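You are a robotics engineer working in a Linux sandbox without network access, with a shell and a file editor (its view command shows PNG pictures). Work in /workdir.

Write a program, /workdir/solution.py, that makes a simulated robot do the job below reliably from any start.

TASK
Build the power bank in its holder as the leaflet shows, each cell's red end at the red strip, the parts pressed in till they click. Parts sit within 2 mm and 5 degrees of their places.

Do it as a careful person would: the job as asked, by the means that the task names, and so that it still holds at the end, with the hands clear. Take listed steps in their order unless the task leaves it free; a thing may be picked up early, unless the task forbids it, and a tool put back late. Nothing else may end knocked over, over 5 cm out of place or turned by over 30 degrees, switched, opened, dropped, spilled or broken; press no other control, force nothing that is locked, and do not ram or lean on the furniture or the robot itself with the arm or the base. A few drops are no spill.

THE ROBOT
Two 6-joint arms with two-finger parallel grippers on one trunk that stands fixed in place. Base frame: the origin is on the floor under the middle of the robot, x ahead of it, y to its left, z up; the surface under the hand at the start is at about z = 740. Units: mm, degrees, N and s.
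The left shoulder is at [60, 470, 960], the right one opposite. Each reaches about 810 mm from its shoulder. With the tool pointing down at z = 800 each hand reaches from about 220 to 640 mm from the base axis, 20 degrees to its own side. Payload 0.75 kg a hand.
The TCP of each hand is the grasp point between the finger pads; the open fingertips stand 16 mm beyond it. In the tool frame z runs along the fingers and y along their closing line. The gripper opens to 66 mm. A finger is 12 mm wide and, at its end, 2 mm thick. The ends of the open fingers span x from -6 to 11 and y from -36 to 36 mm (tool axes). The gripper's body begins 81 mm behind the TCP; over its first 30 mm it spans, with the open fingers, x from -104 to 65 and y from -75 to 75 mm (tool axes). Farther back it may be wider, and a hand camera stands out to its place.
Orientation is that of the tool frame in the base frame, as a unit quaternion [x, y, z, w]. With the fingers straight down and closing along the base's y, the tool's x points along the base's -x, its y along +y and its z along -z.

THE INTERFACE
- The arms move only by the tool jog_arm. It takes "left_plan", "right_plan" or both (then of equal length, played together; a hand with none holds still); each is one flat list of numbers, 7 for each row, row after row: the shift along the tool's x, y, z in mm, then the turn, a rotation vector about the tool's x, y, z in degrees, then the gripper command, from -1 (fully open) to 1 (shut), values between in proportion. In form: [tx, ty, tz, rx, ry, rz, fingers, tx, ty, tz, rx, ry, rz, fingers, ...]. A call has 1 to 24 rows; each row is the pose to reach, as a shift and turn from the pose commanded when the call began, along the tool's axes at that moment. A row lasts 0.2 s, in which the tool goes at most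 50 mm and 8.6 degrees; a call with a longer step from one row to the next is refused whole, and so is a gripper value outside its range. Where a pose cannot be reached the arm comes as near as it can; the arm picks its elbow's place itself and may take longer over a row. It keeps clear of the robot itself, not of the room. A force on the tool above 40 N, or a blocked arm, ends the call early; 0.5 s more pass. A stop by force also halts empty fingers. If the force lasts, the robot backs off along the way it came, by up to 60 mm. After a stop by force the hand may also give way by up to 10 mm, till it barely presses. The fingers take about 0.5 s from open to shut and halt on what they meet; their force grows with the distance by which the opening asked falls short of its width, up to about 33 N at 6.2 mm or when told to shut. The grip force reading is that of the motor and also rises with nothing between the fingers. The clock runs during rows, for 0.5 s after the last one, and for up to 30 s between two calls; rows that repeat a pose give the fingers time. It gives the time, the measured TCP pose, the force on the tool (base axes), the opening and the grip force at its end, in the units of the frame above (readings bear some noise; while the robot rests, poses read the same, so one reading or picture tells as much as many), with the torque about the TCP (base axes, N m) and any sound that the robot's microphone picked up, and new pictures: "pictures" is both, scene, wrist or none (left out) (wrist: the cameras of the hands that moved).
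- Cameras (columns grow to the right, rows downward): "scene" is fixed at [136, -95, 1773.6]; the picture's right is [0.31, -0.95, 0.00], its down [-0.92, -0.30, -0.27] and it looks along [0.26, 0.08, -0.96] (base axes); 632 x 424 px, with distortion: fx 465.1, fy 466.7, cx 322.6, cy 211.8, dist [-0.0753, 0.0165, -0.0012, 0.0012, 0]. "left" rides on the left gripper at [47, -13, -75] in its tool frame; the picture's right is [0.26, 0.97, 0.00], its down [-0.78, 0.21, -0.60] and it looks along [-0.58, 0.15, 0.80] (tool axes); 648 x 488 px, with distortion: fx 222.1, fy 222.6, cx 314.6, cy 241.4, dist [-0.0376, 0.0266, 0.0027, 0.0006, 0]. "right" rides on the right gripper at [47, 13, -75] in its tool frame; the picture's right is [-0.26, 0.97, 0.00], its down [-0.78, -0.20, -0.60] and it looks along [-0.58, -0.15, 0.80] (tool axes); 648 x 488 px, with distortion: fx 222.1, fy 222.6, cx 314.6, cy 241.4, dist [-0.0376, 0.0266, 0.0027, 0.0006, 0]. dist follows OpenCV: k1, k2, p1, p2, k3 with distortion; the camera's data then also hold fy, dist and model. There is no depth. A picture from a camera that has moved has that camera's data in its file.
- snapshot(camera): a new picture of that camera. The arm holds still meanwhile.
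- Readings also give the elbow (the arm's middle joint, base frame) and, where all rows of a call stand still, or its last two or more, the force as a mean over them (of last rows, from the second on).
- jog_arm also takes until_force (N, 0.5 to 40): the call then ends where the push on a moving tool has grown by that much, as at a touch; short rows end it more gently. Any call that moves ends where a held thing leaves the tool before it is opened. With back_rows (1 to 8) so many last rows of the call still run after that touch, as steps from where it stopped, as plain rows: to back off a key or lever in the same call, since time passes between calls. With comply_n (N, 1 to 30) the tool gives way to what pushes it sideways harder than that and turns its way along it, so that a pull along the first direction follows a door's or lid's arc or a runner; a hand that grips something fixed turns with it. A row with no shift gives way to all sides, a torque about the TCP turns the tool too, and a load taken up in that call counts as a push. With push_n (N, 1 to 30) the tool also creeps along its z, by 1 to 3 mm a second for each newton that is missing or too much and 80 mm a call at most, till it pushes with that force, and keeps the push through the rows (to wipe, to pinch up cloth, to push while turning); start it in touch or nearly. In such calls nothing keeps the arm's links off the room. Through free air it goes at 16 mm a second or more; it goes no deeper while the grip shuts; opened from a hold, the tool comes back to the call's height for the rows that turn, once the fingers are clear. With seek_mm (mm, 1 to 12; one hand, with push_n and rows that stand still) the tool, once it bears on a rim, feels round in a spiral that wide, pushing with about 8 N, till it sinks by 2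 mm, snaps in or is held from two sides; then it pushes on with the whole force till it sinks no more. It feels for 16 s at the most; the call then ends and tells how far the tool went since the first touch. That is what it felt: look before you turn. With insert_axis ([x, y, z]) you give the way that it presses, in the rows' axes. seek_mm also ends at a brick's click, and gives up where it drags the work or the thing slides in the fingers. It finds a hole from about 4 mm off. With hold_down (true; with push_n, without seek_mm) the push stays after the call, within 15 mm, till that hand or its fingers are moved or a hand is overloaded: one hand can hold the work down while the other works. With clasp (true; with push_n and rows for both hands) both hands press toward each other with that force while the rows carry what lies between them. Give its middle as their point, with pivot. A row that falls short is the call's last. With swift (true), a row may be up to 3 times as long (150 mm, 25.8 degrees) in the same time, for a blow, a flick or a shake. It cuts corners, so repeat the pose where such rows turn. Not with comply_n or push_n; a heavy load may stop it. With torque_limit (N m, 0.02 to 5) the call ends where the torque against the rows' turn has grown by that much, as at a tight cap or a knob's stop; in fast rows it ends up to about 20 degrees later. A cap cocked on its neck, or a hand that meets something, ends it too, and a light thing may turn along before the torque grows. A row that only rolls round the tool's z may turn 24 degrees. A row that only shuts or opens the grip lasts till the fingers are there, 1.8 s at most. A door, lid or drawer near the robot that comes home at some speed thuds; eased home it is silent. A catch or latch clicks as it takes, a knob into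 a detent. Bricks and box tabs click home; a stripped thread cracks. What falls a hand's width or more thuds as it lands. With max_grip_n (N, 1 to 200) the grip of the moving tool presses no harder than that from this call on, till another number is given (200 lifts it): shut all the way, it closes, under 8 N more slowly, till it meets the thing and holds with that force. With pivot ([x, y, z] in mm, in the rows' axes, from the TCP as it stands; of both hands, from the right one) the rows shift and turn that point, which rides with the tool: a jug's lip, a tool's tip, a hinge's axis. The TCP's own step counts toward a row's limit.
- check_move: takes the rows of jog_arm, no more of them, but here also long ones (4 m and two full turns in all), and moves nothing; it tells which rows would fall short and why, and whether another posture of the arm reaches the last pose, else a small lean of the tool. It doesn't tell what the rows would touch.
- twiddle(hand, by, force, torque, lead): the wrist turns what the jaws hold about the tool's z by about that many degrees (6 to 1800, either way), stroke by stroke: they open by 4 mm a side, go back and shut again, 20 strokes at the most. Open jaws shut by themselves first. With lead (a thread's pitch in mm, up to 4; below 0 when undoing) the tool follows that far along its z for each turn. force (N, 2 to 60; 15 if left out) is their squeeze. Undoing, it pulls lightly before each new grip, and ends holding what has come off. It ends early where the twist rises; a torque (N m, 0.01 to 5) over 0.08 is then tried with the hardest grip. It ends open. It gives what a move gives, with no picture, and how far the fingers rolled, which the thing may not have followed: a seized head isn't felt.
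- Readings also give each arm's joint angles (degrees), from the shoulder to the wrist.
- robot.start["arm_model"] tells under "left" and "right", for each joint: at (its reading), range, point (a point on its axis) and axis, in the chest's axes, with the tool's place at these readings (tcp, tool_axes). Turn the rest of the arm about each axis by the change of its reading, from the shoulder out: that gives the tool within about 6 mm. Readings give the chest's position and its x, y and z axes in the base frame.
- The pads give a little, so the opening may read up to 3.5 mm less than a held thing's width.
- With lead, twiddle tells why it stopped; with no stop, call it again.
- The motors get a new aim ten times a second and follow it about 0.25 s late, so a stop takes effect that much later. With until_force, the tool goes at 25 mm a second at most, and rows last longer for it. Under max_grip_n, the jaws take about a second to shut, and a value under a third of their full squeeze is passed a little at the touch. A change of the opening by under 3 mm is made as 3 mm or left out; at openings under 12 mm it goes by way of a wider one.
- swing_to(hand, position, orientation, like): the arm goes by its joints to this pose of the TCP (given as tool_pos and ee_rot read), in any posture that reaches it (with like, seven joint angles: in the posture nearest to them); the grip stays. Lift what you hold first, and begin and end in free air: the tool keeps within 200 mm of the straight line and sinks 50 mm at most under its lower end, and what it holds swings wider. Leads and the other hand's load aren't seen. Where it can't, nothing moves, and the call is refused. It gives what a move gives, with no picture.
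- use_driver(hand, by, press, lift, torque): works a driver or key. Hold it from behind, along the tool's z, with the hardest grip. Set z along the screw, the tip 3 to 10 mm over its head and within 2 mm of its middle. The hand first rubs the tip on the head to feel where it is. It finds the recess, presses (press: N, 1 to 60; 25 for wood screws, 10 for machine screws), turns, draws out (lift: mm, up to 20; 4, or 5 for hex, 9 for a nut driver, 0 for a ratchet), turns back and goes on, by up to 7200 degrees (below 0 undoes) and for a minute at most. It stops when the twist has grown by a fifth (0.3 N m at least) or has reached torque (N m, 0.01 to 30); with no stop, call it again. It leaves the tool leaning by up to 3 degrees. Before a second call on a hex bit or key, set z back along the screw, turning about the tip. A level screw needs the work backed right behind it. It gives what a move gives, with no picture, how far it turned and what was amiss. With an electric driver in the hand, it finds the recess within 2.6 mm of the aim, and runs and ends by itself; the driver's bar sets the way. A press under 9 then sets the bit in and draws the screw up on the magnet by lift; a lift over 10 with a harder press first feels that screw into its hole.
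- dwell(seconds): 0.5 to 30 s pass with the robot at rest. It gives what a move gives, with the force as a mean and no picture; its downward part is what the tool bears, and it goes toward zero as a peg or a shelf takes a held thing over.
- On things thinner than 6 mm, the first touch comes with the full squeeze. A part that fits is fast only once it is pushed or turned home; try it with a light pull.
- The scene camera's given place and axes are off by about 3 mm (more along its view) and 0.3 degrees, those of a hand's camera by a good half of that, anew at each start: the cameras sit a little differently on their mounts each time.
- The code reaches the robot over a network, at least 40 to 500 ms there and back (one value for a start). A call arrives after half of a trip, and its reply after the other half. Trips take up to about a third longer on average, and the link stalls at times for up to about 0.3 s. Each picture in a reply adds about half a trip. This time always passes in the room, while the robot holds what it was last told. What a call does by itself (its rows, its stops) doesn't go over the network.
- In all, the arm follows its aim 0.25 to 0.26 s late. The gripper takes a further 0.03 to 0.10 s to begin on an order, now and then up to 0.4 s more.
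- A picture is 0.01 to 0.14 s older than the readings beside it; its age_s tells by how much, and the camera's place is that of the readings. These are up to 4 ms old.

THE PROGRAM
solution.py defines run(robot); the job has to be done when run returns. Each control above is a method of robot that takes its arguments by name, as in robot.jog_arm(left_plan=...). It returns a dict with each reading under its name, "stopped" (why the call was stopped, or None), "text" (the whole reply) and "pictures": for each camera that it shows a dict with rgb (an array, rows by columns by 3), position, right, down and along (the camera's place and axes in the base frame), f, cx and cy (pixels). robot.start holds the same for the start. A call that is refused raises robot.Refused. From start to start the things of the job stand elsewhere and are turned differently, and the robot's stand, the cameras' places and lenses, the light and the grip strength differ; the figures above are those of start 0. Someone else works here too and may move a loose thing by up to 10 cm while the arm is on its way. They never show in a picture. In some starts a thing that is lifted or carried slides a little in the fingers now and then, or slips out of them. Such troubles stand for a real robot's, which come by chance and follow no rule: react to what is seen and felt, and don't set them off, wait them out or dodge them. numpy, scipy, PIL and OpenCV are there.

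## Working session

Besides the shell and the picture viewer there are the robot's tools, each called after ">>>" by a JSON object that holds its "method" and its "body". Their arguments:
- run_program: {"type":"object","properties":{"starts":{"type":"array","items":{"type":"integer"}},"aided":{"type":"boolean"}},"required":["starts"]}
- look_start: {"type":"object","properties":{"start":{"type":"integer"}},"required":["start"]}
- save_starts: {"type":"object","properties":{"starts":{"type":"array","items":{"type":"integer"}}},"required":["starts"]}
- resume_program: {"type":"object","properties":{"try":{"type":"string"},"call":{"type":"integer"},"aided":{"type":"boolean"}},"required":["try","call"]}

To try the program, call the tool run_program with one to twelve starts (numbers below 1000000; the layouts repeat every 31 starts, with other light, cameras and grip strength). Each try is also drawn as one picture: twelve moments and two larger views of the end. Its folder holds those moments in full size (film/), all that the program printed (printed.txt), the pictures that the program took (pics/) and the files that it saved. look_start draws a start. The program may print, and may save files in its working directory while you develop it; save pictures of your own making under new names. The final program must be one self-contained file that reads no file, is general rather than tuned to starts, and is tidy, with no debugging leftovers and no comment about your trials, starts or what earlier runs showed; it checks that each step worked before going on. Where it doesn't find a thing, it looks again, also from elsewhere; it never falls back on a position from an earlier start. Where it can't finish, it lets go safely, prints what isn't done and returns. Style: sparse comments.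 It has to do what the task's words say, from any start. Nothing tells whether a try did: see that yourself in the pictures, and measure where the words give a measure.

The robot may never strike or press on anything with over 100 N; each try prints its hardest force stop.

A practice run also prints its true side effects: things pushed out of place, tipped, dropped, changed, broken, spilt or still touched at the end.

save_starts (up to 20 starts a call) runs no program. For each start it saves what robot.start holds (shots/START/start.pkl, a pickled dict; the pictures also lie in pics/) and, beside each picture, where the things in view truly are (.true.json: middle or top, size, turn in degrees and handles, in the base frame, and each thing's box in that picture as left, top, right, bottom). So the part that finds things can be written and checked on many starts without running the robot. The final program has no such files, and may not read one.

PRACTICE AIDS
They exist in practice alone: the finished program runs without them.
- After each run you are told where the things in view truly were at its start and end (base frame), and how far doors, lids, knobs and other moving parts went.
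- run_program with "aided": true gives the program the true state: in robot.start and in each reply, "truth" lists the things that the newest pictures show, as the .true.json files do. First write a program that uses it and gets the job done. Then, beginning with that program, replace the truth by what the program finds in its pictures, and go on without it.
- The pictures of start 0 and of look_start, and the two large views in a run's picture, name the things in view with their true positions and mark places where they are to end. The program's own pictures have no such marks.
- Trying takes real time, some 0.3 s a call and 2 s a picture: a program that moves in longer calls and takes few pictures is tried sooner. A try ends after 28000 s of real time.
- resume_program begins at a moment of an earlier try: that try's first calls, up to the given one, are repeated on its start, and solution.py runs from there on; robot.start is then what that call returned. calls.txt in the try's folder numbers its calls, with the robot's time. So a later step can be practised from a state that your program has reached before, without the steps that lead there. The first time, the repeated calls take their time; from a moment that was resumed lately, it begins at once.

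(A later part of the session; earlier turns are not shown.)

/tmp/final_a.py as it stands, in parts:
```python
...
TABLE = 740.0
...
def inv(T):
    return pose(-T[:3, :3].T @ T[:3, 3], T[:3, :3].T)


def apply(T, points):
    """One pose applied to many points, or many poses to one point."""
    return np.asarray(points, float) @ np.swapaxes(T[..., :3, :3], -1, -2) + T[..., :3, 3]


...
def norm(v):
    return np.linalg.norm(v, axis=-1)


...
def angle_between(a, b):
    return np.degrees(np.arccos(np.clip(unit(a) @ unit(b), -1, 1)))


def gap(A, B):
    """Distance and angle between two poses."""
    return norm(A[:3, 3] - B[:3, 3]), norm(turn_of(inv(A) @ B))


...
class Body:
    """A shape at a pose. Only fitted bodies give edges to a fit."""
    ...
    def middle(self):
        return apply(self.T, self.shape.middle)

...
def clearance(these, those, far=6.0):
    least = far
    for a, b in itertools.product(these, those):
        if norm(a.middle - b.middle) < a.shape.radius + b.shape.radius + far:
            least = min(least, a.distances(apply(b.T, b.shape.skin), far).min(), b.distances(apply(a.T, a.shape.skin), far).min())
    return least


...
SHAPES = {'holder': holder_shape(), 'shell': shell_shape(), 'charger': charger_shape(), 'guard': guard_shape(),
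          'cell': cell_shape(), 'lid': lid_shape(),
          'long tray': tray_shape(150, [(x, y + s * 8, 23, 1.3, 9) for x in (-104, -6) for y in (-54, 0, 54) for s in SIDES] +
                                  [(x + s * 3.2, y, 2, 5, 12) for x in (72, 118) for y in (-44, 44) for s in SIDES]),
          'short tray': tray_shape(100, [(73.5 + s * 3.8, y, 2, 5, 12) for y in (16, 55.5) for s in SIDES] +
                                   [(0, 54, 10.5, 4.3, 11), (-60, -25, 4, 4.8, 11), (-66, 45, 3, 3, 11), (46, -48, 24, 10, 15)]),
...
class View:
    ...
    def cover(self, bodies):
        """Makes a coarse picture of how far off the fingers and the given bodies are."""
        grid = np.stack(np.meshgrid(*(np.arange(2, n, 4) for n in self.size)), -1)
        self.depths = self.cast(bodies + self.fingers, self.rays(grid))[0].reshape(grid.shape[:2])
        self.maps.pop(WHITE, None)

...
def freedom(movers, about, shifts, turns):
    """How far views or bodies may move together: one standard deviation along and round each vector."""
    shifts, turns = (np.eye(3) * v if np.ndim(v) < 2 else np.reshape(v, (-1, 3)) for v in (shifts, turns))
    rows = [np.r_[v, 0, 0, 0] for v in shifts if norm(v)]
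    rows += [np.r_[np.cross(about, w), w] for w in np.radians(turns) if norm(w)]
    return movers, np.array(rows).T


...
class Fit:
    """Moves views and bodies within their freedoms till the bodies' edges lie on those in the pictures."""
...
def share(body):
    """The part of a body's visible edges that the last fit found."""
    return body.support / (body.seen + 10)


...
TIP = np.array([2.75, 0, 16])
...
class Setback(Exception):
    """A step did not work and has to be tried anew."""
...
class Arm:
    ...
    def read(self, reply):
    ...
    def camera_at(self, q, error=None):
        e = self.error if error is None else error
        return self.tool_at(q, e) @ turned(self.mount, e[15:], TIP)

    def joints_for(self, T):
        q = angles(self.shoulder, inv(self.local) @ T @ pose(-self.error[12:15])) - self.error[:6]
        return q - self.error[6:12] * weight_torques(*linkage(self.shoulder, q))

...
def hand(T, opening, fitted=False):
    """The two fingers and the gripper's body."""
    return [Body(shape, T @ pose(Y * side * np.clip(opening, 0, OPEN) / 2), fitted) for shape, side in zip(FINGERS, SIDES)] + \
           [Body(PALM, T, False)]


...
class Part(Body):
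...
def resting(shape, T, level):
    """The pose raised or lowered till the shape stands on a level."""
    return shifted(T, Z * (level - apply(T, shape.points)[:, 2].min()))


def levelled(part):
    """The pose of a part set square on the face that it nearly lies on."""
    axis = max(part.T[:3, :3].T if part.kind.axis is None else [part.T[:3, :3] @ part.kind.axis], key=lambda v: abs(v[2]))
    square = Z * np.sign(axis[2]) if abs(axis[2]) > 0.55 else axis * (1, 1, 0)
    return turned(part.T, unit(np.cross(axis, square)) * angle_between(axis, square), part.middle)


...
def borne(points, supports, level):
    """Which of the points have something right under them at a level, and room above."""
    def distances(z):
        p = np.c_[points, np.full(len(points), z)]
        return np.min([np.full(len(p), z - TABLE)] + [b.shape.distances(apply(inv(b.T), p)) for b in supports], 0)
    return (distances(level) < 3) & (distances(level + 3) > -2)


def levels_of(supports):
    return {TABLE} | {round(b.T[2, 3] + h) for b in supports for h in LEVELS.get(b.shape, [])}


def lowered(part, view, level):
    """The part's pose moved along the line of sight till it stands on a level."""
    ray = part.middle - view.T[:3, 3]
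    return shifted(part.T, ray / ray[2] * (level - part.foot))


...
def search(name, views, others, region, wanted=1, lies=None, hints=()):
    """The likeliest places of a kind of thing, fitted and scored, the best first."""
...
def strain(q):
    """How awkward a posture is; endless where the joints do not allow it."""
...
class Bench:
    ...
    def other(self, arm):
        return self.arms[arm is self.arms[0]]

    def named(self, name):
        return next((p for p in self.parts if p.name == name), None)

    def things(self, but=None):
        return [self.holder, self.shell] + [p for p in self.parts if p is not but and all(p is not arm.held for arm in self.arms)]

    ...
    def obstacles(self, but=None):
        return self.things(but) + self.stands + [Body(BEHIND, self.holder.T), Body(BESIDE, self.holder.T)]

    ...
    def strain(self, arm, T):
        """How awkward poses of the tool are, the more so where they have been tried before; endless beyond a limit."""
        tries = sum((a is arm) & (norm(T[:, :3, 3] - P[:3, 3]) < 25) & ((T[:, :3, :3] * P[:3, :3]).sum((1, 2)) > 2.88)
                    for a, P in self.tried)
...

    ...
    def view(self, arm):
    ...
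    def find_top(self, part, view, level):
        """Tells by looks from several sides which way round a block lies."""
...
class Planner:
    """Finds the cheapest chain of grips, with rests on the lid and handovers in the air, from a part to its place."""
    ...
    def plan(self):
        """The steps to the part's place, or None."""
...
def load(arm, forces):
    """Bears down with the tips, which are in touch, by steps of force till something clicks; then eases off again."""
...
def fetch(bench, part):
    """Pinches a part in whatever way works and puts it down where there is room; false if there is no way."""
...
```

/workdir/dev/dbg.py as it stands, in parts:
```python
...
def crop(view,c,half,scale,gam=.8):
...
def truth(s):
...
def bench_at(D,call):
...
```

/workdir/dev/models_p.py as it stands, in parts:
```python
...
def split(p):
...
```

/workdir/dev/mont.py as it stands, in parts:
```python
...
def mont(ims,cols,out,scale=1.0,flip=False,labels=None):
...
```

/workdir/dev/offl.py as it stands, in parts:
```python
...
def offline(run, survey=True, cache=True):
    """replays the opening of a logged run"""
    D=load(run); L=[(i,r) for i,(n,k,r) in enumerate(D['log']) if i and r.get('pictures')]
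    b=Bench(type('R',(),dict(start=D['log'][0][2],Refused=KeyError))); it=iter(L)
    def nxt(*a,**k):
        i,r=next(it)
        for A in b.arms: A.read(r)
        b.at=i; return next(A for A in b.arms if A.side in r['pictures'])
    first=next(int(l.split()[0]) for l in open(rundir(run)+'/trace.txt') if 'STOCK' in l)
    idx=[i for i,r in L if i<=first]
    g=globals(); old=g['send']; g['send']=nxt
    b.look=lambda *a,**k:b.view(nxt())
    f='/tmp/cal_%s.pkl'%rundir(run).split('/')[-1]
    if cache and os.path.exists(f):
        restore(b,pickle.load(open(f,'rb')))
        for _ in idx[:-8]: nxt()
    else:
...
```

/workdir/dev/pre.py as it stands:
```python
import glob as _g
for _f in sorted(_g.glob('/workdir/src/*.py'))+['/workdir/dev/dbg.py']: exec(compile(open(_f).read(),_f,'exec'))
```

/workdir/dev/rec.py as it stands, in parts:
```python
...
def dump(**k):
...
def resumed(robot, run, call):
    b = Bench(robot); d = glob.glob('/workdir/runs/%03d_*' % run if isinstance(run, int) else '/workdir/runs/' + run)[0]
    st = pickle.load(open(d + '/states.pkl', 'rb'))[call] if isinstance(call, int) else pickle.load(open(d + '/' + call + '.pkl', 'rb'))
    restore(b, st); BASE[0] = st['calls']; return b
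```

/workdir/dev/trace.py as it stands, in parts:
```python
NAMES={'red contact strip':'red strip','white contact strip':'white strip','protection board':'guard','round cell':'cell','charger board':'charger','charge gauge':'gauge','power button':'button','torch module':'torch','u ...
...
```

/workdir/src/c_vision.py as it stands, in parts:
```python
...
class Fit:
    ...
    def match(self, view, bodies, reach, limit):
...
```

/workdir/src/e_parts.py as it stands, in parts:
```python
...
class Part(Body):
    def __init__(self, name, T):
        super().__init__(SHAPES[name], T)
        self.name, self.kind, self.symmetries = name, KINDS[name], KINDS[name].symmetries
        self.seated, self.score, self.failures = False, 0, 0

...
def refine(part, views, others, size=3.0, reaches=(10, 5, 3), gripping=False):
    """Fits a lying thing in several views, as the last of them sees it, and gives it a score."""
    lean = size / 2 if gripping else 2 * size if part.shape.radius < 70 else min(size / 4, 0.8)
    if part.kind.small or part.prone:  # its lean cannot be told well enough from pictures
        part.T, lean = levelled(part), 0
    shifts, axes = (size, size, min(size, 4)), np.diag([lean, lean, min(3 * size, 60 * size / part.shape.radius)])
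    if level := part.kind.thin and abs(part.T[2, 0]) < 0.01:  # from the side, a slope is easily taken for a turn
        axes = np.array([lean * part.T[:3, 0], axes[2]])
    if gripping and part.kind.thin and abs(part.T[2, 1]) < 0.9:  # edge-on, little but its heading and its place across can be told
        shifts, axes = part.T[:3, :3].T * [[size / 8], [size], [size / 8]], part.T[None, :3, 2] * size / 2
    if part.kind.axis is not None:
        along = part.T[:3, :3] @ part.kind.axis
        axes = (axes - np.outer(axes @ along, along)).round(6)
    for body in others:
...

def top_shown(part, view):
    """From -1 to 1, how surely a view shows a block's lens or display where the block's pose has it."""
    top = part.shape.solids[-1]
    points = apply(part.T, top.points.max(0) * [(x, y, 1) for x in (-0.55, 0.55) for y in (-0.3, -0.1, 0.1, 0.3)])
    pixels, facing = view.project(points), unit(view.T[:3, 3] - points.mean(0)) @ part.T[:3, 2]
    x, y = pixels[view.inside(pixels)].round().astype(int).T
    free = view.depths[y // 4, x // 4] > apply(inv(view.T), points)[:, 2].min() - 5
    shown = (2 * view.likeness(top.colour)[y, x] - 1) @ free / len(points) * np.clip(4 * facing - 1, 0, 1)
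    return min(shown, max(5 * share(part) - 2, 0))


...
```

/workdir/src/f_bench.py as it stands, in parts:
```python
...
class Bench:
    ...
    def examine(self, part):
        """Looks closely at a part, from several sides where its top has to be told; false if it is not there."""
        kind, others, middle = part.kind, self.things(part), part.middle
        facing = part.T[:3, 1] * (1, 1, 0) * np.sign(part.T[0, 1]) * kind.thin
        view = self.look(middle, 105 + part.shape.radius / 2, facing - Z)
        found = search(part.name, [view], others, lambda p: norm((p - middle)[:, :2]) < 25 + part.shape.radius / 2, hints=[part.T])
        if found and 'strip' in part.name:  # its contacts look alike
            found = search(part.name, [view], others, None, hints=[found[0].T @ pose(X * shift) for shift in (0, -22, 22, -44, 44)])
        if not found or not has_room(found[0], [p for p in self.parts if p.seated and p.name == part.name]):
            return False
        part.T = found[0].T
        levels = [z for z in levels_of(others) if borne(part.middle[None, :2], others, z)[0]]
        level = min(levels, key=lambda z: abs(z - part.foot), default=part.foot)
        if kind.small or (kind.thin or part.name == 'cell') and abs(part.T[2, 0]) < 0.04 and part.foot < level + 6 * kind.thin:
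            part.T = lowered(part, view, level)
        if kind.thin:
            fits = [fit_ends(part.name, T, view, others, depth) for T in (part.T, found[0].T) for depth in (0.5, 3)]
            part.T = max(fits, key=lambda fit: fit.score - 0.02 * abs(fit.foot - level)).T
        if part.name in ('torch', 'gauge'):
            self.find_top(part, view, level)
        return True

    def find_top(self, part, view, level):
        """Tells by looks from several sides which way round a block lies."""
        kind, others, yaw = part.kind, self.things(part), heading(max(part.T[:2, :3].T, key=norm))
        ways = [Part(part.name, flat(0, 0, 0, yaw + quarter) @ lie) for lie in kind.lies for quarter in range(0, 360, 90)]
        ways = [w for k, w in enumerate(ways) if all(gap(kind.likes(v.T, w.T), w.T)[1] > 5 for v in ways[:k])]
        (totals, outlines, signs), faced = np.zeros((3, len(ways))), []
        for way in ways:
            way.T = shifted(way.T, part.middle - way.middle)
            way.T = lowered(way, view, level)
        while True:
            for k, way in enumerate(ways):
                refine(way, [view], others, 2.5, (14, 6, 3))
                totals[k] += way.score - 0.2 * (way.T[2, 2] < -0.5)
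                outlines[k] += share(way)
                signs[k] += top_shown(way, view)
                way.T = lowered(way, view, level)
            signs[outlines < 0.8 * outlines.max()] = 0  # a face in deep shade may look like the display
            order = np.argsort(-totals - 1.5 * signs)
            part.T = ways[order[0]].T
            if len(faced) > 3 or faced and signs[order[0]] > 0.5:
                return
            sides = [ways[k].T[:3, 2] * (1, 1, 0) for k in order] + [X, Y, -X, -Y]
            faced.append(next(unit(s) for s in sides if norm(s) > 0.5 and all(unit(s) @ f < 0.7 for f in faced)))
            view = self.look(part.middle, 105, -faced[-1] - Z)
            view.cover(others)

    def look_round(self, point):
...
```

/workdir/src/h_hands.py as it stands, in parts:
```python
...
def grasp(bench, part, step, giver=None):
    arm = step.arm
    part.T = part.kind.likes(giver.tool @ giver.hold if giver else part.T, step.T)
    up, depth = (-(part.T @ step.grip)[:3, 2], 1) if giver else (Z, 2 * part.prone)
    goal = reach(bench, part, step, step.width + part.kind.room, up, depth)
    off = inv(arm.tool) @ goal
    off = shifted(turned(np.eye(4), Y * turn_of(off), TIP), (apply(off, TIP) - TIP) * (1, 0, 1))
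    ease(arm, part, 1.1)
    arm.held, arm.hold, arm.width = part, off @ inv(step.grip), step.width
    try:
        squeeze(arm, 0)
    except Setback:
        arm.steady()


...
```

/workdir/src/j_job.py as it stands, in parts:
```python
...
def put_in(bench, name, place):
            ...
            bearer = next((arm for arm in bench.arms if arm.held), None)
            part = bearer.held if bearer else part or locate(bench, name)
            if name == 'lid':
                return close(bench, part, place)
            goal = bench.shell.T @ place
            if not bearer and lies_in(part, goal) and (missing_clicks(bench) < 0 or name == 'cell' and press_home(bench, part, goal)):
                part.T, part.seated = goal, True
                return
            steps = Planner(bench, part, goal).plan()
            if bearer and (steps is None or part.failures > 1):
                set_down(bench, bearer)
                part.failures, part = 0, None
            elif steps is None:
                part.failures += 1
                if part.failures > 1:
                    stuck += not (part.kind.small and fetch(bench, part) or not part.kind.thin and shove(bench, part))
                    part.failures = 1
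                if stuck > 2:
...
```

```bash
cd /workdir && python - <<'EOF'
exec(open('/workdir/dev/pre.py').read())
for s in range(31):
    for t in truth(s):
        n=NAMES.get(t['name'])
        if n and n not in ('cell','lid'):
            tl=t['tilt']
            if min(abs(tl-a) for a in (0,90,180))>3 or t['foot_top_z'][0]>747 and n!='charger': print(s,n,t['centre'],t['yaw'],tl,t['foot_top_z'])
EOF
cat > /tmp/g1.py <<'EOF'
exec(open('/workdir/dev/pre.py').read())
D=load('084_start204'); ims=[]
for c in (126,127,130,132,134,135,136):
    b=bench_at(D,c)
    for A in b.arms:
        r=D['log'][c-D['base']][2]
        if A.side in r.get('pictures',{}):
            A.read(r); v=View(r['pictures'][A.side],A.camera_at(A.q)); ims.append(crop(v,(572,-5,748),45,3.5))
mont(ims,4,'/tmp/v.png')
EOF
python /tmp/g1.py
```

```text
1 white strip [584.0, 190.0, 754.0] -89.0 4 [746.0, 763.0]
9 white strip [532.0, 186.0, 754.0] -88.0 10 [746.0, 763.0]
18 gauge [572.0, -5.0, 748.0] -29.0 112 [740.0, 756.0]
24 gauge [408.0, -209.0, 751.0] 165.0 81 [740.0, 762.0]
29 white strip [595.0, 189.0, 754.0] -92.0 5 [746.0, 763.0]
```

View /tmp/v.png

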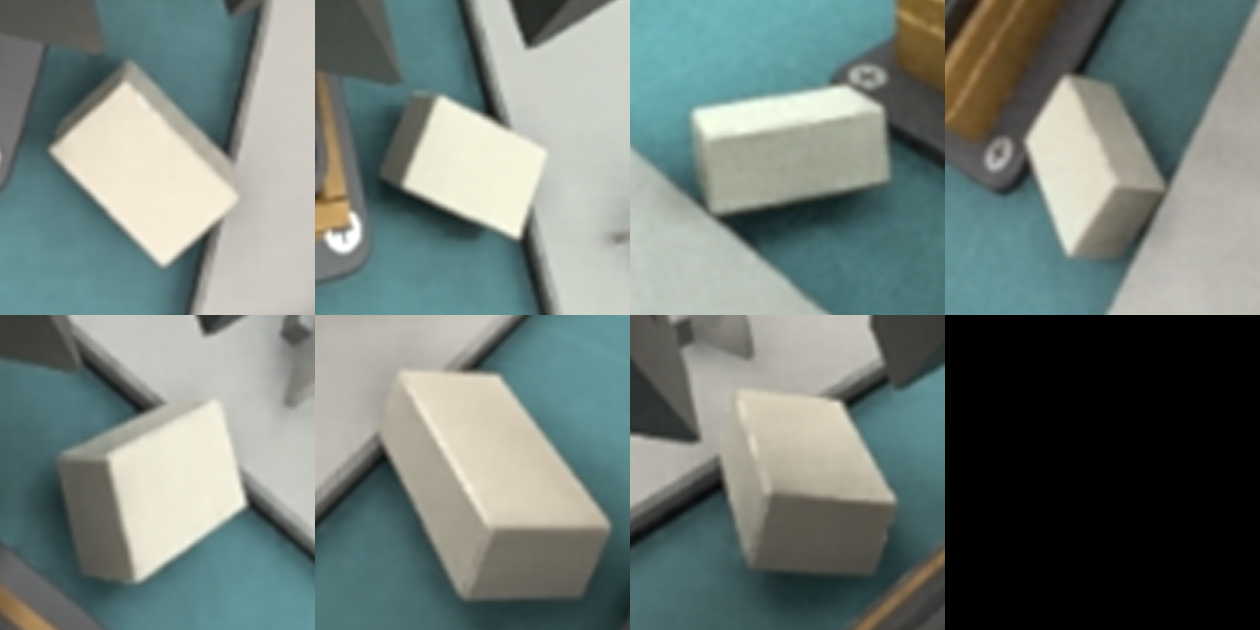

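```bash
cd /workdir && cat dev/trace.py | head -120; grep -n "def share" -A6 src/c_vision.py; grep -n "def freedom" -A22 src/c_vision.py
```

```text
NAMES={'red contact strip':'red strip','white contact strip':'white strip','protection board':'guard','round cell':'cell','charger board':'charger','charge gauge':'gauge','power button':'button','torch module':'torch','upper shell':'lid'}
def last_truth():
    for n,k,r in LOG[::-1]:
        if r.get('pictures') and 'truth' in r: return r['truth']
    return []
def tr(part):
    t=[x for x in last_truth() if NAMES.get(x['name'])==part.name]
    if not t: return ''
    x=min(t,key=lambda x:norm(part.middle-x['centre'])); return 'true %s t%d y%d %d-%d'%(np.array(x['centre']).astype(int),x['tilt'],x['yaw'],*x['foot_top_z'])
def ps(p): return '%s z%s h%.0f'%(p.middle.round(1),p.T[:3,2].round(2),heading(p.T[:3,0]))
VERB=[1]
def say(level,*a):
    if not OUT: OUT.append(open('trace.txt','w',buffering=1))
    print(calls(),*a,file=OUT[0])
    if level<=LOUD[0]: print(calls(),*a)
OUT=[]; LOUD=[0]; MARKS=[]
def crash():
    import traceback; t=traceback.format_exc(); say(9,t); print('CRASH',calls(),' / '.join(l.strip()[:150] for l in t.splitlines()[-6:] if '^^' not in l))
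def finish():
    dump(); print('steps',' '.join(MARKS),'| clicks',BENCH[0].link.clicks,'calls',calls(),'cpu %.0f'%time.process_time())
def traced(name,after,before=None):
    obj,_,attr=name.rpartition('.'); f=getattr(globals()[obj],attr) if obj else globals()[attr]
    def g(*a,**k):
        c=before(*a,**k) if before else None
        try: r=f(*a,**k)
        except Setback as e:
            if not hasattr(e,'told'): e.told=1; say(0,'SETBACK in',name,str(e)[:110])
            raise
        after(r,c,*a,**k); return r
    setattr(globals()[obj],attr,g) if obj else globals().__setitem__(attr,g)
def tilt_of(T): return angle_between(T[:3,2],-Z)
traced('Planner.plan',lambda r,c,s:say(1,'PLAN',s.part.name,r and ' '.join('%s:%s/%.0f@%.0f%s'%(x.what,x.arm.side[0],tilt_of(x.T@x.grip),apply(x.grip,TIP)[0],'L%d'%x.lean if x.lean else '') for x in r)))
traced('find_hold',lambda r,c,b,a,*_:say(2,' hold d',(apply(a.hold@inv(c),TIP)-TIP).round(1),turn_of(a.hold@inv(c)).round(1),'sh %.2f op %.1f'%(share(a.held),a.opening),tr(a.held)),lambda b,a,*_:a.hold)
def _tb(r,c,b,a,m,*_):
    s=''
    if a.held:
        T=a.tool@a.hold; P=min((b.shell.T@p for n,p in STEPS if n==a.held.name),key=lambda P:norm(P[:3,3]-T[:3,3])); P=a.held.kind.likes(P,T)
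        s='rel %s %s sh %.2f %s'%((T[:3,3]-P[:3,3]).round(1),turn_of(T@inv(P)).round(1),share(a.held),tr(a.held))
    say(2,' bearing',r,(a.tip-c).round(1),'sh %.2f'%(sum(x.support for x in m)/(1+sum(x.seen for x in m))),s)
traced('take_bearing',_tb,lambda b,a,*_:a.tip)
traced('load',lambda r,c,a,f,*_:f and say(1+(len(f)==1),' load',a.link.clicked,len(LOG)-c[1]-1,(a.tip-c[0]).round(1),LOG[-2][2][a.side+'_wrist_force'],a.reply['stopped'] or ''),lambda a,*_:(a.tip,len(LOG)))
traced('offset_in_touch',lambda r,c,b,a,*_:say(1,' touch',r[0].round(1),'ends',r[1].round(1),r[2].round(1),tr(a.held)))
traced('Bench.examine',lambda r,c,b,p:say(1,'EXAMINE',p.name,r,ps(p),tr(p)))
traced('pick',lambda r,c,b,p,*a:say(2,' picked'))
traced('check_grip',lambda *a:0)
for _n in ('seat','rest','hand_over','recover','locate','close','lay_lid','touch','prepare'): traced(_n,lambda *a:0)
traced('put_in',lambda r,c,b,n,p:(MARKS.append('%s%d'%(n[:2],calls())),say(1,'DONE',n)))
traced('fetch',lambda r,*a:say(0,'FETCH',r))
traced('shove',lambda r,c,b,p:say(0,'SHOVE',r,(p.middle-c).round()),lambda b,p:p.middle)
traced('set_down',lambda *a:say(0,'SET DOWN'))
traced('Bench.take_stock',lambda r,c,b,v:say(1,'STOCK',' | '.join('%s %.2f %s'%(p.name[:5],p.score,p.middle.round().astype(int)) for p in b.parts if not p.seated)))
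traced('inspect_lid',lambda r,c,b,lid:say(1,' overhang',*overhang(lid,b.shell.T@STEPS[-1][1]).round(1),'%.2f'%share(lid),tr(lid)))
traced('wipe',lambda r,c,b,l,s,e:say(1,' wiped',s,e))
traced('in_place',lambda r,c,b,p:say(1 if r else 0,' in place',p.name,r,'%.2f'%share(p),tr(p)))
traced('press_home',lambda r,c,b,p,*a,**k:say(1 if r else 0,' pressed home',p.name,r))
traced('look_over',lambda r,c,b:c>0 and say(0,'LOOKED OVER',c,missing_clicks(b)),lambda b:missing_clicks(b))
traced('let_go',lambda r,c,a,*_:calls()-c>1 and say(0,'WEDGED',calls()-c,a.opening),lambda *a:calls())
_rec=recover
def recover(b):
    FAILS.append(calls())
    if len(FAILS)==CFG.get('fails',12)+1: raise GiveUp('too many setbacks')
    return _rec(b)
FAILS=[]
traced('Bench.look',lambda r,c,b,t,*a,**k:say(2,' look',unit(t-r.T[:3,3]).round(2),'%.0f'%norm(t-r.T[:3,3])))
_refine=refine
def refine(part,views,*a,**k):
    import sys
    T=part.T; m=part.middle; _refine(part,views,*a,**k)
    if sys._getframe(1).f_code.co_name=='find_top' and VERB[0]>2: print('   way',part.T[:3,2].round(1),part.T[:3,0].round(1),'%.2f %.2f'%(part.score,share(part)))
    if sys._getframe(1).f_code.co_name=='reach': say(2,' refit',(part.middle-m).round(1),turn_of(part.T@inv(T)).round(0),'sc %.2f sh %.2f'%(part.score,share(part)),ps(part),tr(part))
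traced('Bench.__init__',lambda r,c,b,*a:BENCH.append(b))
def _fl(r,c,b,lid,h,m=()):
    P=b.shell.T@STEPS[-1][1]; E=inv(P)@lid.T
    say(1,' lid',E[:3,3].round(1),turn_of(E).round(1),'sh %.2f %.2f'%(share(lid),sum(x.support for x in m)/(1+sum(x.seen for x in m))),*[apply(v,TIP).round(1) for v in r.values()],tr(lid))
traced('find_lid',_fl)
traced('clasp_for',lambda r,c,b,a,l,p:say(1,' clasp',a.side,r[:3,2].round(2),r[:3,0].round(2),strain(a.joints_for(p@r)).round(1)))
273:def share(body):
274-    """The part of a body's visible edges that the last fit found."""
275-    return body.support / (body.seen + 10)
276-
277-
278-class Marks:
279-    """Points on a shape with their colours, and points round its outline that should not have its main colour."""
180:def freedom(movers, about, shifts, turns):
181-    """How far views or bodies may move together: one standard deviation along and round each vector."""
182-    shifts, turns = (np.eye(3) * v if np.ndim(v) < 2 else np.reshape(v, (-1, 3)) for v in (shifts, turns))
183-    rows = [np.r_[v, 0, 0, 0] for v in shifts if norm(v)]
184-    rows += [np.r_[np.cross(about, w), w] for w in np.radians(turns) if norm(w)]
185-    return movers, np.array(rows).T
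186-
187-
188-def settle(J, place, quality, weight, theta, delta, widths):
189-    """Robust least squares for each row of delta, with the matches weighted anew at each width."""
190-    outer = (J[:, :, None] * J[:, None]).reshape(len(J), -1)
191-    for width in widths:
192-        w = quality * np.exp(-0.5 * ((place - (delta @ J.T)[..., None]) / width) ** 2)
193-        total = w.sum(2)
194-        gain = weight / (total + 0.15) / max(width, 0.8) ** 2
195-        H = ((gain * total) @ outer).reshape(len(delta), len(theta), -1) + np.eye(len(theta))
196-        delta = np.linalg.solve(H, ((gain * (w * place).sum(2)) @ J - theta)[..., None])[..., 0]
197-    score = np.log1p(total / 0.15) @ weight - 0.5 * ((theta + delta) ** 2).sum(1)
198-    best = score.argmax()
199-    return delta[best], H[best], score[best]
200-
201-
202-class Fit:
```

```bash
cd /workdir && cat > /tmp/g2.py <<'EOF'
exec(open('/workdir/dev/pre.py').read())
import re
data=[]
for run in sorted(os.path.basename(p) for p in _g.glob('/workdir/runs/0[78]*') if os.path.exists(p+'/trace.txt') and os.path.exists(p+'/states.pkl')):
    if run<'074': continue
    L=open('/workdir/runs/'+run+'/trace.txt').read().splitlines(); D=None
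    for i,l in enumerate(L):
        m=re.match(r'(\d+) EXAMINE (gauge|torch|button) True \[(.*?)\] z\[(.*?)\] h(\S+) true \[(.*?)\] t(\d+) y(\S+) (\S+)',l)
        if not m: continue
        looks=[]; j=i-1
        while j>=0 and ' look ' in L[j]: looks.insert(0,int(L[j].split()[0])); j-=1
        if not looks: continue
        try:
            D=D or load(run); views=[]
            for c in looks:
                b=bench_at(D,c); r=D['log'][c-D['base']][2]
                A=[a for a in b.arms if a.side in r.get('pictures',{})][0]; A.read(r); o=b.other(A)
                p=r['pictures'][A.side]; p={k:p[k] for k in p}
                views.append((p,A.camera_at(A.q),A.gain,A.tool,A.opening))
            b=bench_at(D,looks[0]); mid=np.array(m[3].split(),float)
            part=min((p for p in b.parts if p.name==m[2]),key=lambda p:norm(p.middle-mid))
            data.append(dict(run=run,call=int(m[1]),name=m[2],T=part.T,others=[(getattr(x,'name',None) or ('holder' if x is b.holder else 'shell'),x.T) for x in b.things(part)],views=views,tilt=int(m[7]),true=np.array(m[6].split(),float),z=np.array(m[4].split(),float),span=m[9],yaw=float(m[8])))
        except Exception as e: print(run,l[:30],repr(e))
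print(len(data)); pickle.dump(data,open('/tmp/small.pkl','wb'))
print([(d['run'],d['call'],d['name'],d['tilt']) for d in data if min(abs(d['tilt']-a) for a in (0,90,180))>3])
EOF
time python /tmp/g2.py; sed -n 202,272p src/c_vision.py
```

```text
212
[('078_start111', 122, 'gauge', 112), ('079_start125', 226, 'button', 4), ('084_start1010', 121, 'gauge', 112), ('084_start1010', 130, 'gauge', 112), ('084_start173', 120, 'gauge', 112), ('084_start204', 134, 'gauge', 112)]
class Fit:
    """Moves views and bodies within their freedoms till the bodies' edges lie on those in the pictures."""

    def __init__(self, scenes, freedoms, reaches=(16, 6, 3), limit=700):
        count = sum(basis.shape[1] for _, basis in freedoms) + 1  # the last lets small things look larger or smaller
        self.maps, column = {}, 0
        for movers, basis in freedoms:
            for mover in movers:
                self.maps.setdefault(mover, np.zeros((6, count)))[:, column:column + basis.shape[1]] = basis
            column += basis.shape[1]
        start = {mover: mover.T for mover in self.maps}
        self.theta, self.H, self.score = np.zeros(count), np.eye(count), 0
        for body in (b for _, bodies in scenes for b in bodies):
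            body.support = body.seen = 0
        for reach in reaches:
            self.matches = [m for view, bodies in scenes if (m := self.match(view, bodies, reach, limit))]
            if not self.matches:
                return
            J, place, quality, weight = (np.concatenate([m[key] for m in self.matches])
                                         for key in ('J', 'place', 'quality', 'weight'))
            if reach > 8:
                i = np.arange(0, len(J), len(J) // 350 + 1)
                data = J[i], place[i], quality[i], weight[i] * len(J) / len(i), self.theta
                delta, _, _ = settle(*data, self.guesses(*data, reach), np.linspace(reach / 5, 1.2, 7))
            else:
                delta, self.H, self.score = settle(J, place, quality, weight, self.theta, np.zeros((1, count)),
                                                   np.linspace(reach / 3, reach / 5, 5))
            self.theta = np.r_[(self.theta + delta)[:-1], 0]
            for mover, M in self.maps.items():
                mover.T = screw(M @ self.theta) @ start[mover]
        for m in self.matches:
            m['miss'] = m['place'] - (m['J'] @ delta)[:, None]
            m['good'] = (m['quality'] * (np.abs(m['miss']) < 1.2)).max(1) > 0.25
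            for b, body in enumerate(m['bodies']):
                body.seen += m['length'][m['body'] == b].sum()
                body.support += m['length'][(m['body'] == b) & m['good']].sum()

    def match(self, view, bodies, reach, limit):
        bodies = bodies + view.fingers
        e = view.edge_points(bodies, limit)
        if not len(e['c']):
            return None
        e['place'], e['quality'] = view.crossings(e, reach)
        pull = np.c_[e['normal'], -(e['normal'] * e['n']).sum(1)] * view.f[0] / e['c'][:, 2:] @ view.T[:3, :3].T
        points = apply(view.T, e['c'])
        rate = np.c_[pull, np.cross(points, pull)]
        still = np.zeros((6, len(self.theta)))
        e['J'] = np.zeros((len(rate), len(self.theta)))
        for b, body in enumerate(bodies):
            i = e['body'] == b
            e['J'][i] = rate[i] @ (self.maps.get(body, still) - self.maps.get(view, still))
            e['J'][i, -1] = 0.03 * ((points[i] - body.middle) * pull[i]).sum(1) * (body.shape.radius < 20)
        e['weight'] = np.minimum(e['length'], 6) / 4 * np.minimum(norm(e['step']) / 70, 1)
        return dict(e, view=view, bodies=bodies, pull=pull)

    @staticmethod
    def guesses(J, place, quality, weight, theta, reach):
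        draws = np.random.default_rng(0).normal(size=(2500, len(theta))) * np.linspace(0, 1.3, 2500)[:, None] ** 0.3
        k = np.arange(-reach - 6, reach + 7)
        table = (quality[:, None] * np.exp(-0.5 * ((place[:, None] - k[:, None]) / (reach / 6)) ** 2)).sum(2)
        bins = np.clip(np.rint(draws @ J.T).astype(int) - k[0], 0, len(k) - 1)
        score = np.log1p(table / 0.15)[np.arange(len(J)), bins] @ weight - 0.5 * ((theta + draws) ** 2).sum(1)
        return draws[np.r_[0, np.argsort(-score)[:24]]]

    def doubt(self, mover, point, other=None):
        """Covariance of the shift at a point and of the turn in degrees, of one mover against another."""
        M = self.maps.get(mover, 0) - self.maps.get(other, 0)
        M = np.r_[M[:3] + np.cross(M[3:].T, point).T, np.degrees(M[3:])]
        return M @ np.linalg.solve(self.H, M.T)


real	0m15.662s
user	0m12.352s
sys	0m1.775s
```

```bash
cd /workdir && cat > /tmp/g3.py <<'EOF'
exec(open('/workdir/dev/pre.py').read())
data=pickle.load(open('/tmp/small.pkl','rb'))
def mk(d):
    others=[Part(n,T) if n not in('holder','shell') else Body(SHAPES[n],T) for n,T in d['others']]
    views=[View(p,T,g,hand(tool,op)[:2]) for p,T,g,tool,op in d['views']]
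    return others,views
def free(part,views,others,size=12):
    p=Part(part.name,part.T)
    for b in others: b.fitted=False
    p.fitted=True; st=[v.T for v in views]
    for s,reaches in((size,(20,8,3)),(size/2,(10,5,3))):
        Fit([(v,[p]+others) for v in views],[freedom([p],p.middle,3,s)]+[freedom([v],v.T[:3,3],1,0.1) for v in views[:-1]],reaches,250)
    for v,T in zip(views,st): v.T=T
    return p
if __name__=='__main__':
  k=int(sys.argv[1])
  for d in data[k::2]:
    others,views=mk(d); v=views[0]; mid=Part(d['name'],d['T']).middle
    f=search(d['name'],[v],others,lambda p:norm((p-mid)[:,:2])<35,hints=[d['T']])
    if not f: print(d['run'],d['call'],'none'); continue
    a=f[0]; s0=share(a); p=free(a,[v],others); lean=gap(levelled(p),p.T)[1]
    print(d['run'],d['call'],d['name'],d['tilt'],len(views),'lev %.2f free %.2f lean %.0f'%(s0,share(p),lean),'tilt %.0f'%angle_between(p.T[:3,2],Z),'***' if d['tilt']==112 else '')
EOF
(python /tmp/g3.py 0 > /tmp/o0 & python /tmp/g3.py 1 > /tmp/o1; wait); cat /tmp/o0 /tmp/o1 | awk '{ if ($9-$7>0.12 || $4==112 || $7<0.6) print }' | sort; cat /tmp/o0 /tmp/o1 | wc -l
```

```text
076_start62 70 torch 90 5 lev 0.59 free 0.78 lean 8 tilt 88 
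077_start64 81 torch 90 5 lev 0.52 free 0.59 lean 34 tilt 122 
078_start111 122 gauge 112 2 lev 0.70 free 0.79 lean 18 tilt 72 ***
078_start111 152 gauge 90 3 lev 0.74 free 0.94 lean 10 tilt 80 
078_start111 79 torch 90 5 lev 0.64 free 0.78 lean 11 tilt 79 
078_start93 205 gauge 90 2 lev 0.77 free 0.95 lean 7 tilt 86 
080_start176 233 button 90 1 lev 0.76 free 0.91 lean 10 tilt 80 
080_start176 289 button 90 1 lev 0.77 free 0.92 lean 10 tilt 80 
080_start176 84 torch 90 5 lev 0.75 free 0.92 lean 4 tilt 91 
081_start182 158 gauge 90 3 lev 0.79 free 0.94 lean 4 tilt 94 
084_start1010 121 gauge 112 5 lev 0.85 free 0.86 lean 7 tilt 97 ***
084_start1010 130 gauge 112 2 lev 0.71 free 0.80 lean 18 tilt 72 ***
084_start173 120 gauge 112 2 lev 0.75 free 0.81 lean 16 tilt 74 ***
084_start204 134 gauge 112 5 lev 0.78 free 0.89 lean 20 tilt 110 ***
212
```

```bash
cd /workdir && cat > /tmp/g4.py <<'EOF'
exec(open('/tmp/g3.py').read().split("if __name__")[0])
def multi(part,views,others,lean):
    p=Part(part.name,part.T)
    for b in others: b.fitted=False
    p.fitted=True; st=[v.T for v in views]
    for reaches in((14,6,3),(10,5,3)):
        Fit([(v,[p]+others) for v in views],[freedom([p],p.middle,2,(lean,lean,5))]+[freedom([v],v.T[:3,3],1.5,0) for v in views],reaches,250)
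    for v,T in zip(views,st): v.T=T
    return p
k=int(sys.argv[1])
for d in data[k::2]:
    if d['name']=='button': continue
    others,views=mk(d); v=views[0]; mid=Part(d['name'],d['T']).middle
    f=search(d['name'],[v],others,lambda p:norm((p-mid)[:,:2])<35,hints=[d['T']])
    if not f: continue
    part=f[0]; levels=[z for z in levels_of(others) if borne(part.middle[None,:2],others,z)[0]]
    level=min(levels,key=lambda z:abs(z-part.foot),default=part.foot); part.T=lowered(part,v,level)
    it=iter(views[1:])
    class B(Bench):
        def __init__(s): pass
        def things(s,but=None): return others
        def look(s,*a,**k):
            try: return next(it)
            except StopIteration: raise Setback('x')
    try: B().find_top(part,v,level)
    except Setback: pass
    t0=time.process_time(); a=multi(part,views,others,0); p=multi(part,views,others,12); lean=gap(levelled(p),p.T)[1]
    print(d['run'],d['call'],d['name'],d['tilt'],len(views),'lev %.2f free %.2f lean %.0f'%(share(a),share(p),lean),'tilt %.0f'%angle_between(p.T[:3,2],Z),(p.middle-d['true']).round(1),'%.1fs'%(time.process_time()-t0),'***' if d['tilt']==112 else '')
EOF
(python /tmp/g4.py 0 > /tmp/o0 & python /tmp/g4.py 1 > /tmp/o1; wait); cat /tmp/o0 /tmp/o1 | awk '{ if ($9-$7>0.08 || $4==112 || $7<0.55 || $11>8) print }' | sort; cat /tmp/o0 /tmp/o1 | wc -l
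```

```text
078_start111 122 gauge 112 2 lev 0.64 free 0.76 lean 20 tilt 70 [ 1.2 -0.9 -2.3] 0.3s ***
080_start169 141 gauge 90 5 lev 0.85 free 0.93 lean 4 tilt 86 [ 3.6 -5.9 -0.5] 0.6s 
081_start166 88 torch 90 5 lev 0.73 free 0.59 lean 13 tilt 80 [ 0.2 -1.4  0.3] 0.6s 
082_start175 89 torch 90 5 lev 0.39 free 0.39 lean 1 tilt 89 [-37.3 -37.4  -0.6] 0.6s 
082_start179 146 gauge 90 5 lev 0.38 free 0.41 lean 2 tilt 88 [ 34.  -93.7  -4.3] 0.7s 
084_start1010 121 gauge 112 5 lev 0.65 free 0.94 lean 21 tilt 111 [ 1.6 -2.3 -0.8] 0.7s ***
084_start1010 130 gauge 112 2 lev 0.62 free 0.72 lean 13 tilt 102 [ 1.  -0.4 -2.5] 0.3s ***
084_start173 120 gauge 112 2 lev 0.66 free 0.79 lean 20 tilt 70 [ 0.5 -0.8 -2.3] 0.2s ***
084_start204 134 gauge 112 5 lev 0.57 free 0.89 lean 20 tilt 110 [ 1.5 -2.1 -0.7] 0.6s ***
133
```

```bash
cd /workdir && cp -r src /tmp/src_084 && ./e <<'EOF'
sub(E,"self.seated, self.score, self.failures = False, 0, 0","self.seated, self.propped, self.score, self.failures = False, False, 0, 0")
sub(E,"        part.T, lean = levelled(part), 0\n","        part.T, lean = part.T if part.propped else levelled(part), 0\n")
sub(E,'''def top_shown(part, view):''','''def find_lean(part, views, others):
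    """Lets a block lean where it then fits several views clearly better, as when it is propped on an edge."""
    fit, shares = Part(part.name, part.T), []
    fit.fitted = True
    for lean in (0, 0, 12, 12):
        freedoms = [freedom([fit], fit.middle, 2, (lean, lean, 5))] + [freedom([v], v.T[:3, 3], 1.5, 0) for v in views]
        Fit([(v, [fit] + others) for v in views], freedoms, (14, 6, 3), 250)
        shares.append(share(fit))
    if shares[-1] > max(shares[:2]) + 0.06 and gap(levelled(fit), fit.T)[1] > 10:
        part.T, part.propped = resting(fit.shape, fit.T, max(fit.foot, TABLE)), True


def top_shown(part, view):''')
sub(F,"        part.T = found[0].T\n        levels","        part.T, part.propped = found[0].T, False\n        levels")
sub(F,"            self.find_top(part, view, level)\n","            find_lean(part, self.find_top(part, [view], level), others)\n")
sub(F,'''    def find_top(self, part, view, level):
        """Tells by looks from several sides which way round a block lies."""''','''    def find_top(self, part, views, level):
        """Tells by looks from several sides which way round a block lies, and gives all the views."""''')
sub(F,"        (totals, outlines, signs), faced = np.zeros((3, len(ways))), []\n","        (totals, outlines, signs), faced, view = np.zeros((3, len(ways))), [], views[0]\n")
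sub(F,"signs[order[0]] > 0.5:\n                return\n","signs[order[0]] > 0.5:\n                return views\n")
sub(F,"            view = self.look(part.middle, 105, -faced[-1] - Z)\n            view.cover(others)\n","            views.append(view := self.look(part.middle, 105, -faced[-1] - Z))\n            view.cover(others)\n")
sub(H,"    arm.held, arm.hold, arm.width = part, off @ inv(step.grip), step.width\n","    arm.held, arm.hold, arm.width, part.propped = part, off @ inv(step.grip), step.width, False\n")
sub(J,"            steps = Planner(bench, part, goal).plan()\n","            steps = None if part.propped and not stuck else Planner(bench, part, goal).plan()\n")
EOF
cat dev/rec.py | head -50
cat > /tmp/g4.py <<'EOF'
exec(open('/tmp/g3.py').read().split("if __name__")[0])
k=int(sys.argv[1])
for d in data[k::2]:
    if d['name']=='button': continue
    others,views=mk(d); v=views[0]; mid=Part(d['name'],d['T']).middle
    f=search(d['name'],[v],others,lambda p:norm((p-mid)[:,:2])<35,hints=[d['T']])
    if not f: continue
    part=f[0]; levels=[z for z in levels_of(others) if borne(part.middle[None,:2],others,z)[0]]
    level=min(levels,key=lambda z:abs(z-part.foot),default=part.foot); part.T=lowered(part,v,level)
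    it=iter(views[1:])
    class B(Bench):
        def __init__(s): pass
        def things(s,but=None): return others
        def look(s,*a,**k):
            try: return next(it)
            except StopIteration: raise Setback('x')
    try: B().find_top(part,[v],level)
    except Setback: pass
    find_lean(part,views,others)
    if part.propped or d['tilt']==112:
        print(d['run'],d['call'],d['name'],d['tilt'],len(views),part.propped,'tilt %.0f'%angle_between(part.T[:3,2],Z),(part.middle-d['true']).round(1),part.T[:3,0].round(2))
        pickle.dump(part.T,open('/tmp/prop_%s.pkl'%d['run'],'wb'))
EOF
(python /tmp/g4.py 0 > /tmp/o0 & python /tmp/g4.py 1 > /tmp/o1; wait); cat /tmp/o0 /tmp/o1
```

```text
import pickle, time, os, copy, glob
np.set_printoptions(precision=2, suppress=True, linewidth=200)
LOG = []; STATES = {}; BENCH = []; BASE = [0]
def calls(): return BASE[0] + len(LOG) - 1
def light(r):
    r = dict(r, pictures={c: dict(p, rgb=None) for c, p in r.get('pictures', {}).items()}, text='')
    if 'truth' in r: r['truth'] = [{k: t[k] for k in ('name', 'centre', 'yaw', 'tilt', 'foot_top_z')} for t in r['truth']]
    return r
class Rec:
    def __init__(s, r): s.r = r; s.start = r.start; s.Refused = r.Refused; LOG.append(('start', {}, r.start))
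    def __getattr__(s, n):
        def f(**k):
            if BENCH: STATES[calls()] = state(BENCH[0])
            x = getattr(s.r, n)(**k)
            if n != 'check_move': LOG.append((n, k, light(x)))
            return x
        return f
def dump(**k):
    if BENCH: STATES[calls()] = state(BENCH[0])
    pickle.dump(STATES, open('states.pkl', 'wb'))
    pickle.dump(dict(k, log=LOG, base=BASE[0]), open('log.pkl', 'wb'))
def state(b):
    return dict(calls=calls(), clicks=b.link.clicks, holder=b.holder.T, shell=b.shell.T, sight=[(s[0].side, *s[1:]) for s in b.sightings], parts=[(p.name, p.T, p.seated) for p in b.parts], sided=[len(p.symmetries) < len(p.kind.symmetries) for p in b.parts],
              arms=[dict({k: copy.deepcopy(v) for k, v in a.__dict__.items() if k not in ('reply', 'link', 'held')}, held=b.parts.index(a.held) if a.held in b.parts else None) for a in b.arms])
def restore(b, st):
    b.holder.T = st['holder']; b.shell.T = st.get('shell', st['holder']); b.sightings = [(b.arms[s[0] == 'right'], *s[1:]) for s in st['sight']]
    b.parts = [Part(n, T) for n, T, _ in st['parts']]
    for p, (_, _, s) in zip(b.parts, st['parts']): p.seated = s
    b.link.clicks = st.get('clicks', sum(p.seated and not p.kind.thin for p in b.parts))
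    for p, s in zip(b.parts, st.get('sided', [])): p.symmetries = p.symmetries[::1 + s]
    for a, d in zip(b.arms, st['arms']): a.__dict__.update(copy.deepcopy(d)); a.held = None if d['held'] is None else b.parts[d['held']]
def resumed(robot, run, call):
    b = Bench(robot); d = glob.glob('/workdir/runs/%03d_*' % run if isinstance(run, int) else '/workdir/runs/' + run)[0]
    st = pickle.load(open(d + '/states.pkl', 'rb'))[call] if isinstance(call, int) else pickle.load(open(d + '/' + call + '.pkl', 'rb'))
    restore(b, st); BASE[0] = st['calls']; return b
078_start111 122 gauge 112 2 True tilt 101 [ 2.  -0.6 -0.4] [-0.47 -0.88 -0.06]
084_start1010 121 gauge 112 5 True tilt 111 [ 1.6 -2.3 -0.1] [0.49 0.87 0.  ]
084_start204 134 gauge 112 5 True tilt 110 [ 1.6 -2.1 -0.1] [ 0.49  0.87 -0.01]
084_start1010 130 gauge 112 2 True tilt 101 [ 1.9 -0.6 -0.3] [-0.46 -0.88 -0.06]
084_start173 120 gauge 112 2 False tilt 90 [-2.6  1.3 -2.6] [-0.49 -0.87 -0.  ]
```

```bash
cd /workdir && cat > /tmp/g5.py <<'EOF'
exec(open('/tmp/g3.py').read().split("if __name__")[0])
src=open('/workdir/src/f_bench.py').read().replace("            if len(faced) > 3 or","            if len(views)==2: REC.append((outlines[order[0]]/2,signs[order[0]]))\n            if len(faced) > 3 or")
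REC=[]; exec(src)
k=int(sys.argv[1])
for d in data[k::2]:
    if d['name']=='button': continue
    others,views=mk(d); v=views[0]; mid=Part(d['name'],d['T']).middle
    f=search(d['name'],[v],others,lambda p:norm((p-mid)[:,:2])<35,hints=[d['T']])
    if not f: continue
    part=f[0]; levels=[z for z in levels_of(others) if borne(part.middle[None,:2],others,z)[0]]
    level=min(levels,key=lambda z:abs(z-part.foot),default=part.foot); part.T=lowered(part,v,level)
    it=iter(views[1:2])
    class B(Bench):
        def __init__(s): pass
        def things(s,but=None): return others
        def look(s,*a,**k):
            try: return next(it)
            except StopIteration: raise Setback('x')
    try: B().find_top(part,[v],level)
    except Setback: pass
    print('%.2f %.2f'%REC[-1],d['run'],d['call'],d['name'],d['tilt'],len(views),d['z'],'%.0f'%d['yaw'])
EOF
(python /tmp/g5.py 0 > /tmp/o0 & python /tmp/g5.py 1 > /tmp/o1; wait); cat /tmp/o0 /tmp/o1 | sort | awk '$2>0.5' | head -30;  cat /tmp/o0 /tmp/o1 | awk '$2>0.5' | wc -l
```

```text
0.61 0.55 084_start1010 130 gauge 112 2 [-0.88  0.48  0.  ] -29
0.61 0.60 078_start111 122 gauge 112 2 [-0.87  0.49  0.  ] -29
0.65 0.73 084_start173 120 gauge 112 2 [-0.87  0.49  0.  ] -29
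0.75 0.69 084_start204 151 gauge 90 2 [-0.85  0.53 -0.  ] 150
0.80 0.54 081_start176 75 torch 90 2 [ 0.15 -0.99 -0.  ] 8
0.80 1.00 076_start68 111 gauge 90 2 [ 0.54 -0.84  0.  ] 123
0.82 1.00 082_start185 143 gauge 90 2 [0.12 0.99 0.  ] -103
0.83 2.00 080_start162 174 gauge 0 2 [ 0. -0.  1.] 159
0.84 0.64 082_start171 77 torch 90 2 [-0.93 -0.37 -0.  ] -68
0.85 1.00 075_start30 122 gauge 90 2 [0.13 0.99 0.  ] -98
0.85 1.00 078_start93 205 gauge 90 2 [-0.86 -0.52  0.  ] 31
0.85 1.00 081_start165 121 gauge 90 2 [-0.9  -0.44  0.  ] 26
0.87 1.00 078_start112 161 gauge 90 2 [-0.99  0.16  0.  ] -9
0.88 0.84 078_start115 120 gauge 90 2 [ 0.62 -0.78  0.  ] 128
0.89 0.91 076_start65 75 torch 90 2 [-0.61 -0.8  -0.  ] -37
0.89 1.00 079_start149 171 gauge 90 2 [-0.8 -0.6  0. ] 36
0.90 0.56 076_start81 73 torch 90 2 [-0.96  0.29  0.  ] -107
0.90 1.00 080_start169 159 gauge 90 2 [-0.71  0.71  0.  ] -45
0.92 1.93 079_start150 100 torch 0 2 [ 0. -0.  1.] -134
0.93 1.96 079_start129 208 torch 0 2 [0. 0. 1.] -2
0.94 1.43 078_start112 145 gauge 90 2 [-0.37 -0.93  0.  ] 68
0.94 1.63 076_start81 120 gauge 90 2 [-0.37 -0.93  0.  ] 68
0.94 1.64 078_start112 143 gauge 90 2 [-0.38 -0.93  0.  ] 68
0.95 0.79 078_start116 171 gauge 90 2 [-0.75  0.66  0.  ] -42
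0.95 1.00 082_start175 151 gauge 90 2 [ 0.35 -0.94  0.  ] 111
0.95 1.26 076_start81 138 gauge 90 2 [-0.38 -0.93  0.  ] 68
0.95 1.47 076_start81 140 gauge 90 2 [-0.38 -0.92  0.  ] 68
0.95 1.69 076_start81 118 gauge 90 2 [-0.38 -0.93  0.  ] 68
0.95 1.99 075_start27 172 torch 0 2 [0. 0. 1.] -119
0.97 1.00 075_start28 124 gauge 90 2 [-0.6 -0.8  0. ] 54
30
```

```bash
cd /workdir && ./e <<'EOF'
sub(F,"if len(faced) > 3 or faced and signs[order[0]] > 0.5:","if len(faced) > 3 or faced and signs[order[0]] > 0.5 and outlines[order[0]] > 0.78 * len(views):")
EOF
cat > /tmp/g6.py <<'EOF'
exec(open('/workdir/dev/pre.py').read())
for run,c in (('084_start204',134),('084_start1010',121)):
    D=load(run); b=bench_at(D,c); p=b.named('gauge'); p.T=pickle.load(open('/tmp/prop_%s.pkl'%run,'rb')); p.propped=True
    class Stop(Exception): pass
    def grasp(bench,part,step):
        T=part.T@step.grip
        print(step.arm.side,'w %.1f'%step.width,'tip',apply(T,TIP).round(1),'y',T[:3,1].round(2),'in part',step.grip[:3,1].round(2),'z',T[:3,2].round(2),[round(clearance([x],b.obstacles(part),9),1) for x in hand(T,step.width+9)],strain(step.arm.joints_for(T))); raise Stop
    b.park=lambda a:0
    for i in range(3):
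        t=time.time()
        try: print(fetch(b,p))
        except Stop: print('%.1fs'%(time.time()-t))
EOF
python /tmp/g6.py
```

```text
right w 20.3 tip [573.6  -7.1 747.9] y [-0.84  0.54  0.  ] in part [ 0.06 -0.35 -0.94] z [ 0.3   0.46 -0.84] [np.float64(3.4), np.float64(4.6), 9] 1.9790957518086283
0.1s
right w 20.3 tip [573.6  -7.1 747.9] y [-0.84  0.54  0.  ] in part [ 0.06 -0.35 -0.94] z [ 0.3   0.46 -0.84] [np.float64(3.4), np.float64(4.6), 9] 1.9790957518086283
0.2s
right w 20.3 tip [573.6  -7.1 752.4] y [ 0.84 -0.54 -0.  ] in part [-0.06  0.35  0.94] z [ 0.27  0.42 -0.87] [np.float64(7.2), np.float64(3.0), 9] 2.9731315061183414
0.3s
right w 19.8 tip [573.9  -5.6 747.7] y [-0.92  0.35 -0.15] in part [0.13 0.05 0.99] z [ 0.32  0.49 -0.81] [np.float64(6.5), np.float64(4.1), np.float64(5.4)] 0.7977227895372225
0.1s
right w 19.5 tip [573.9  -5.6 747.7] y [ 0.89 -0.36  0.27] in part [-0.11  0.07 -0.99] z [ 0.4   0.37 -0.84] [np.float64(4.0), np.float64(6.7), np.float64(5.5)] 0.6138763455144056
0.1s
right w 19.8 tip [573.9  -5.6 747.7] y [-0.92  0.35 -0.15] in part [0.13 0.05 0.99] z [ 0.32  0.49 -0.81] [np.float64(6.5), np.float64(4.1), np.float64(5.4)] 0.7977227895372225
0.1s
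```

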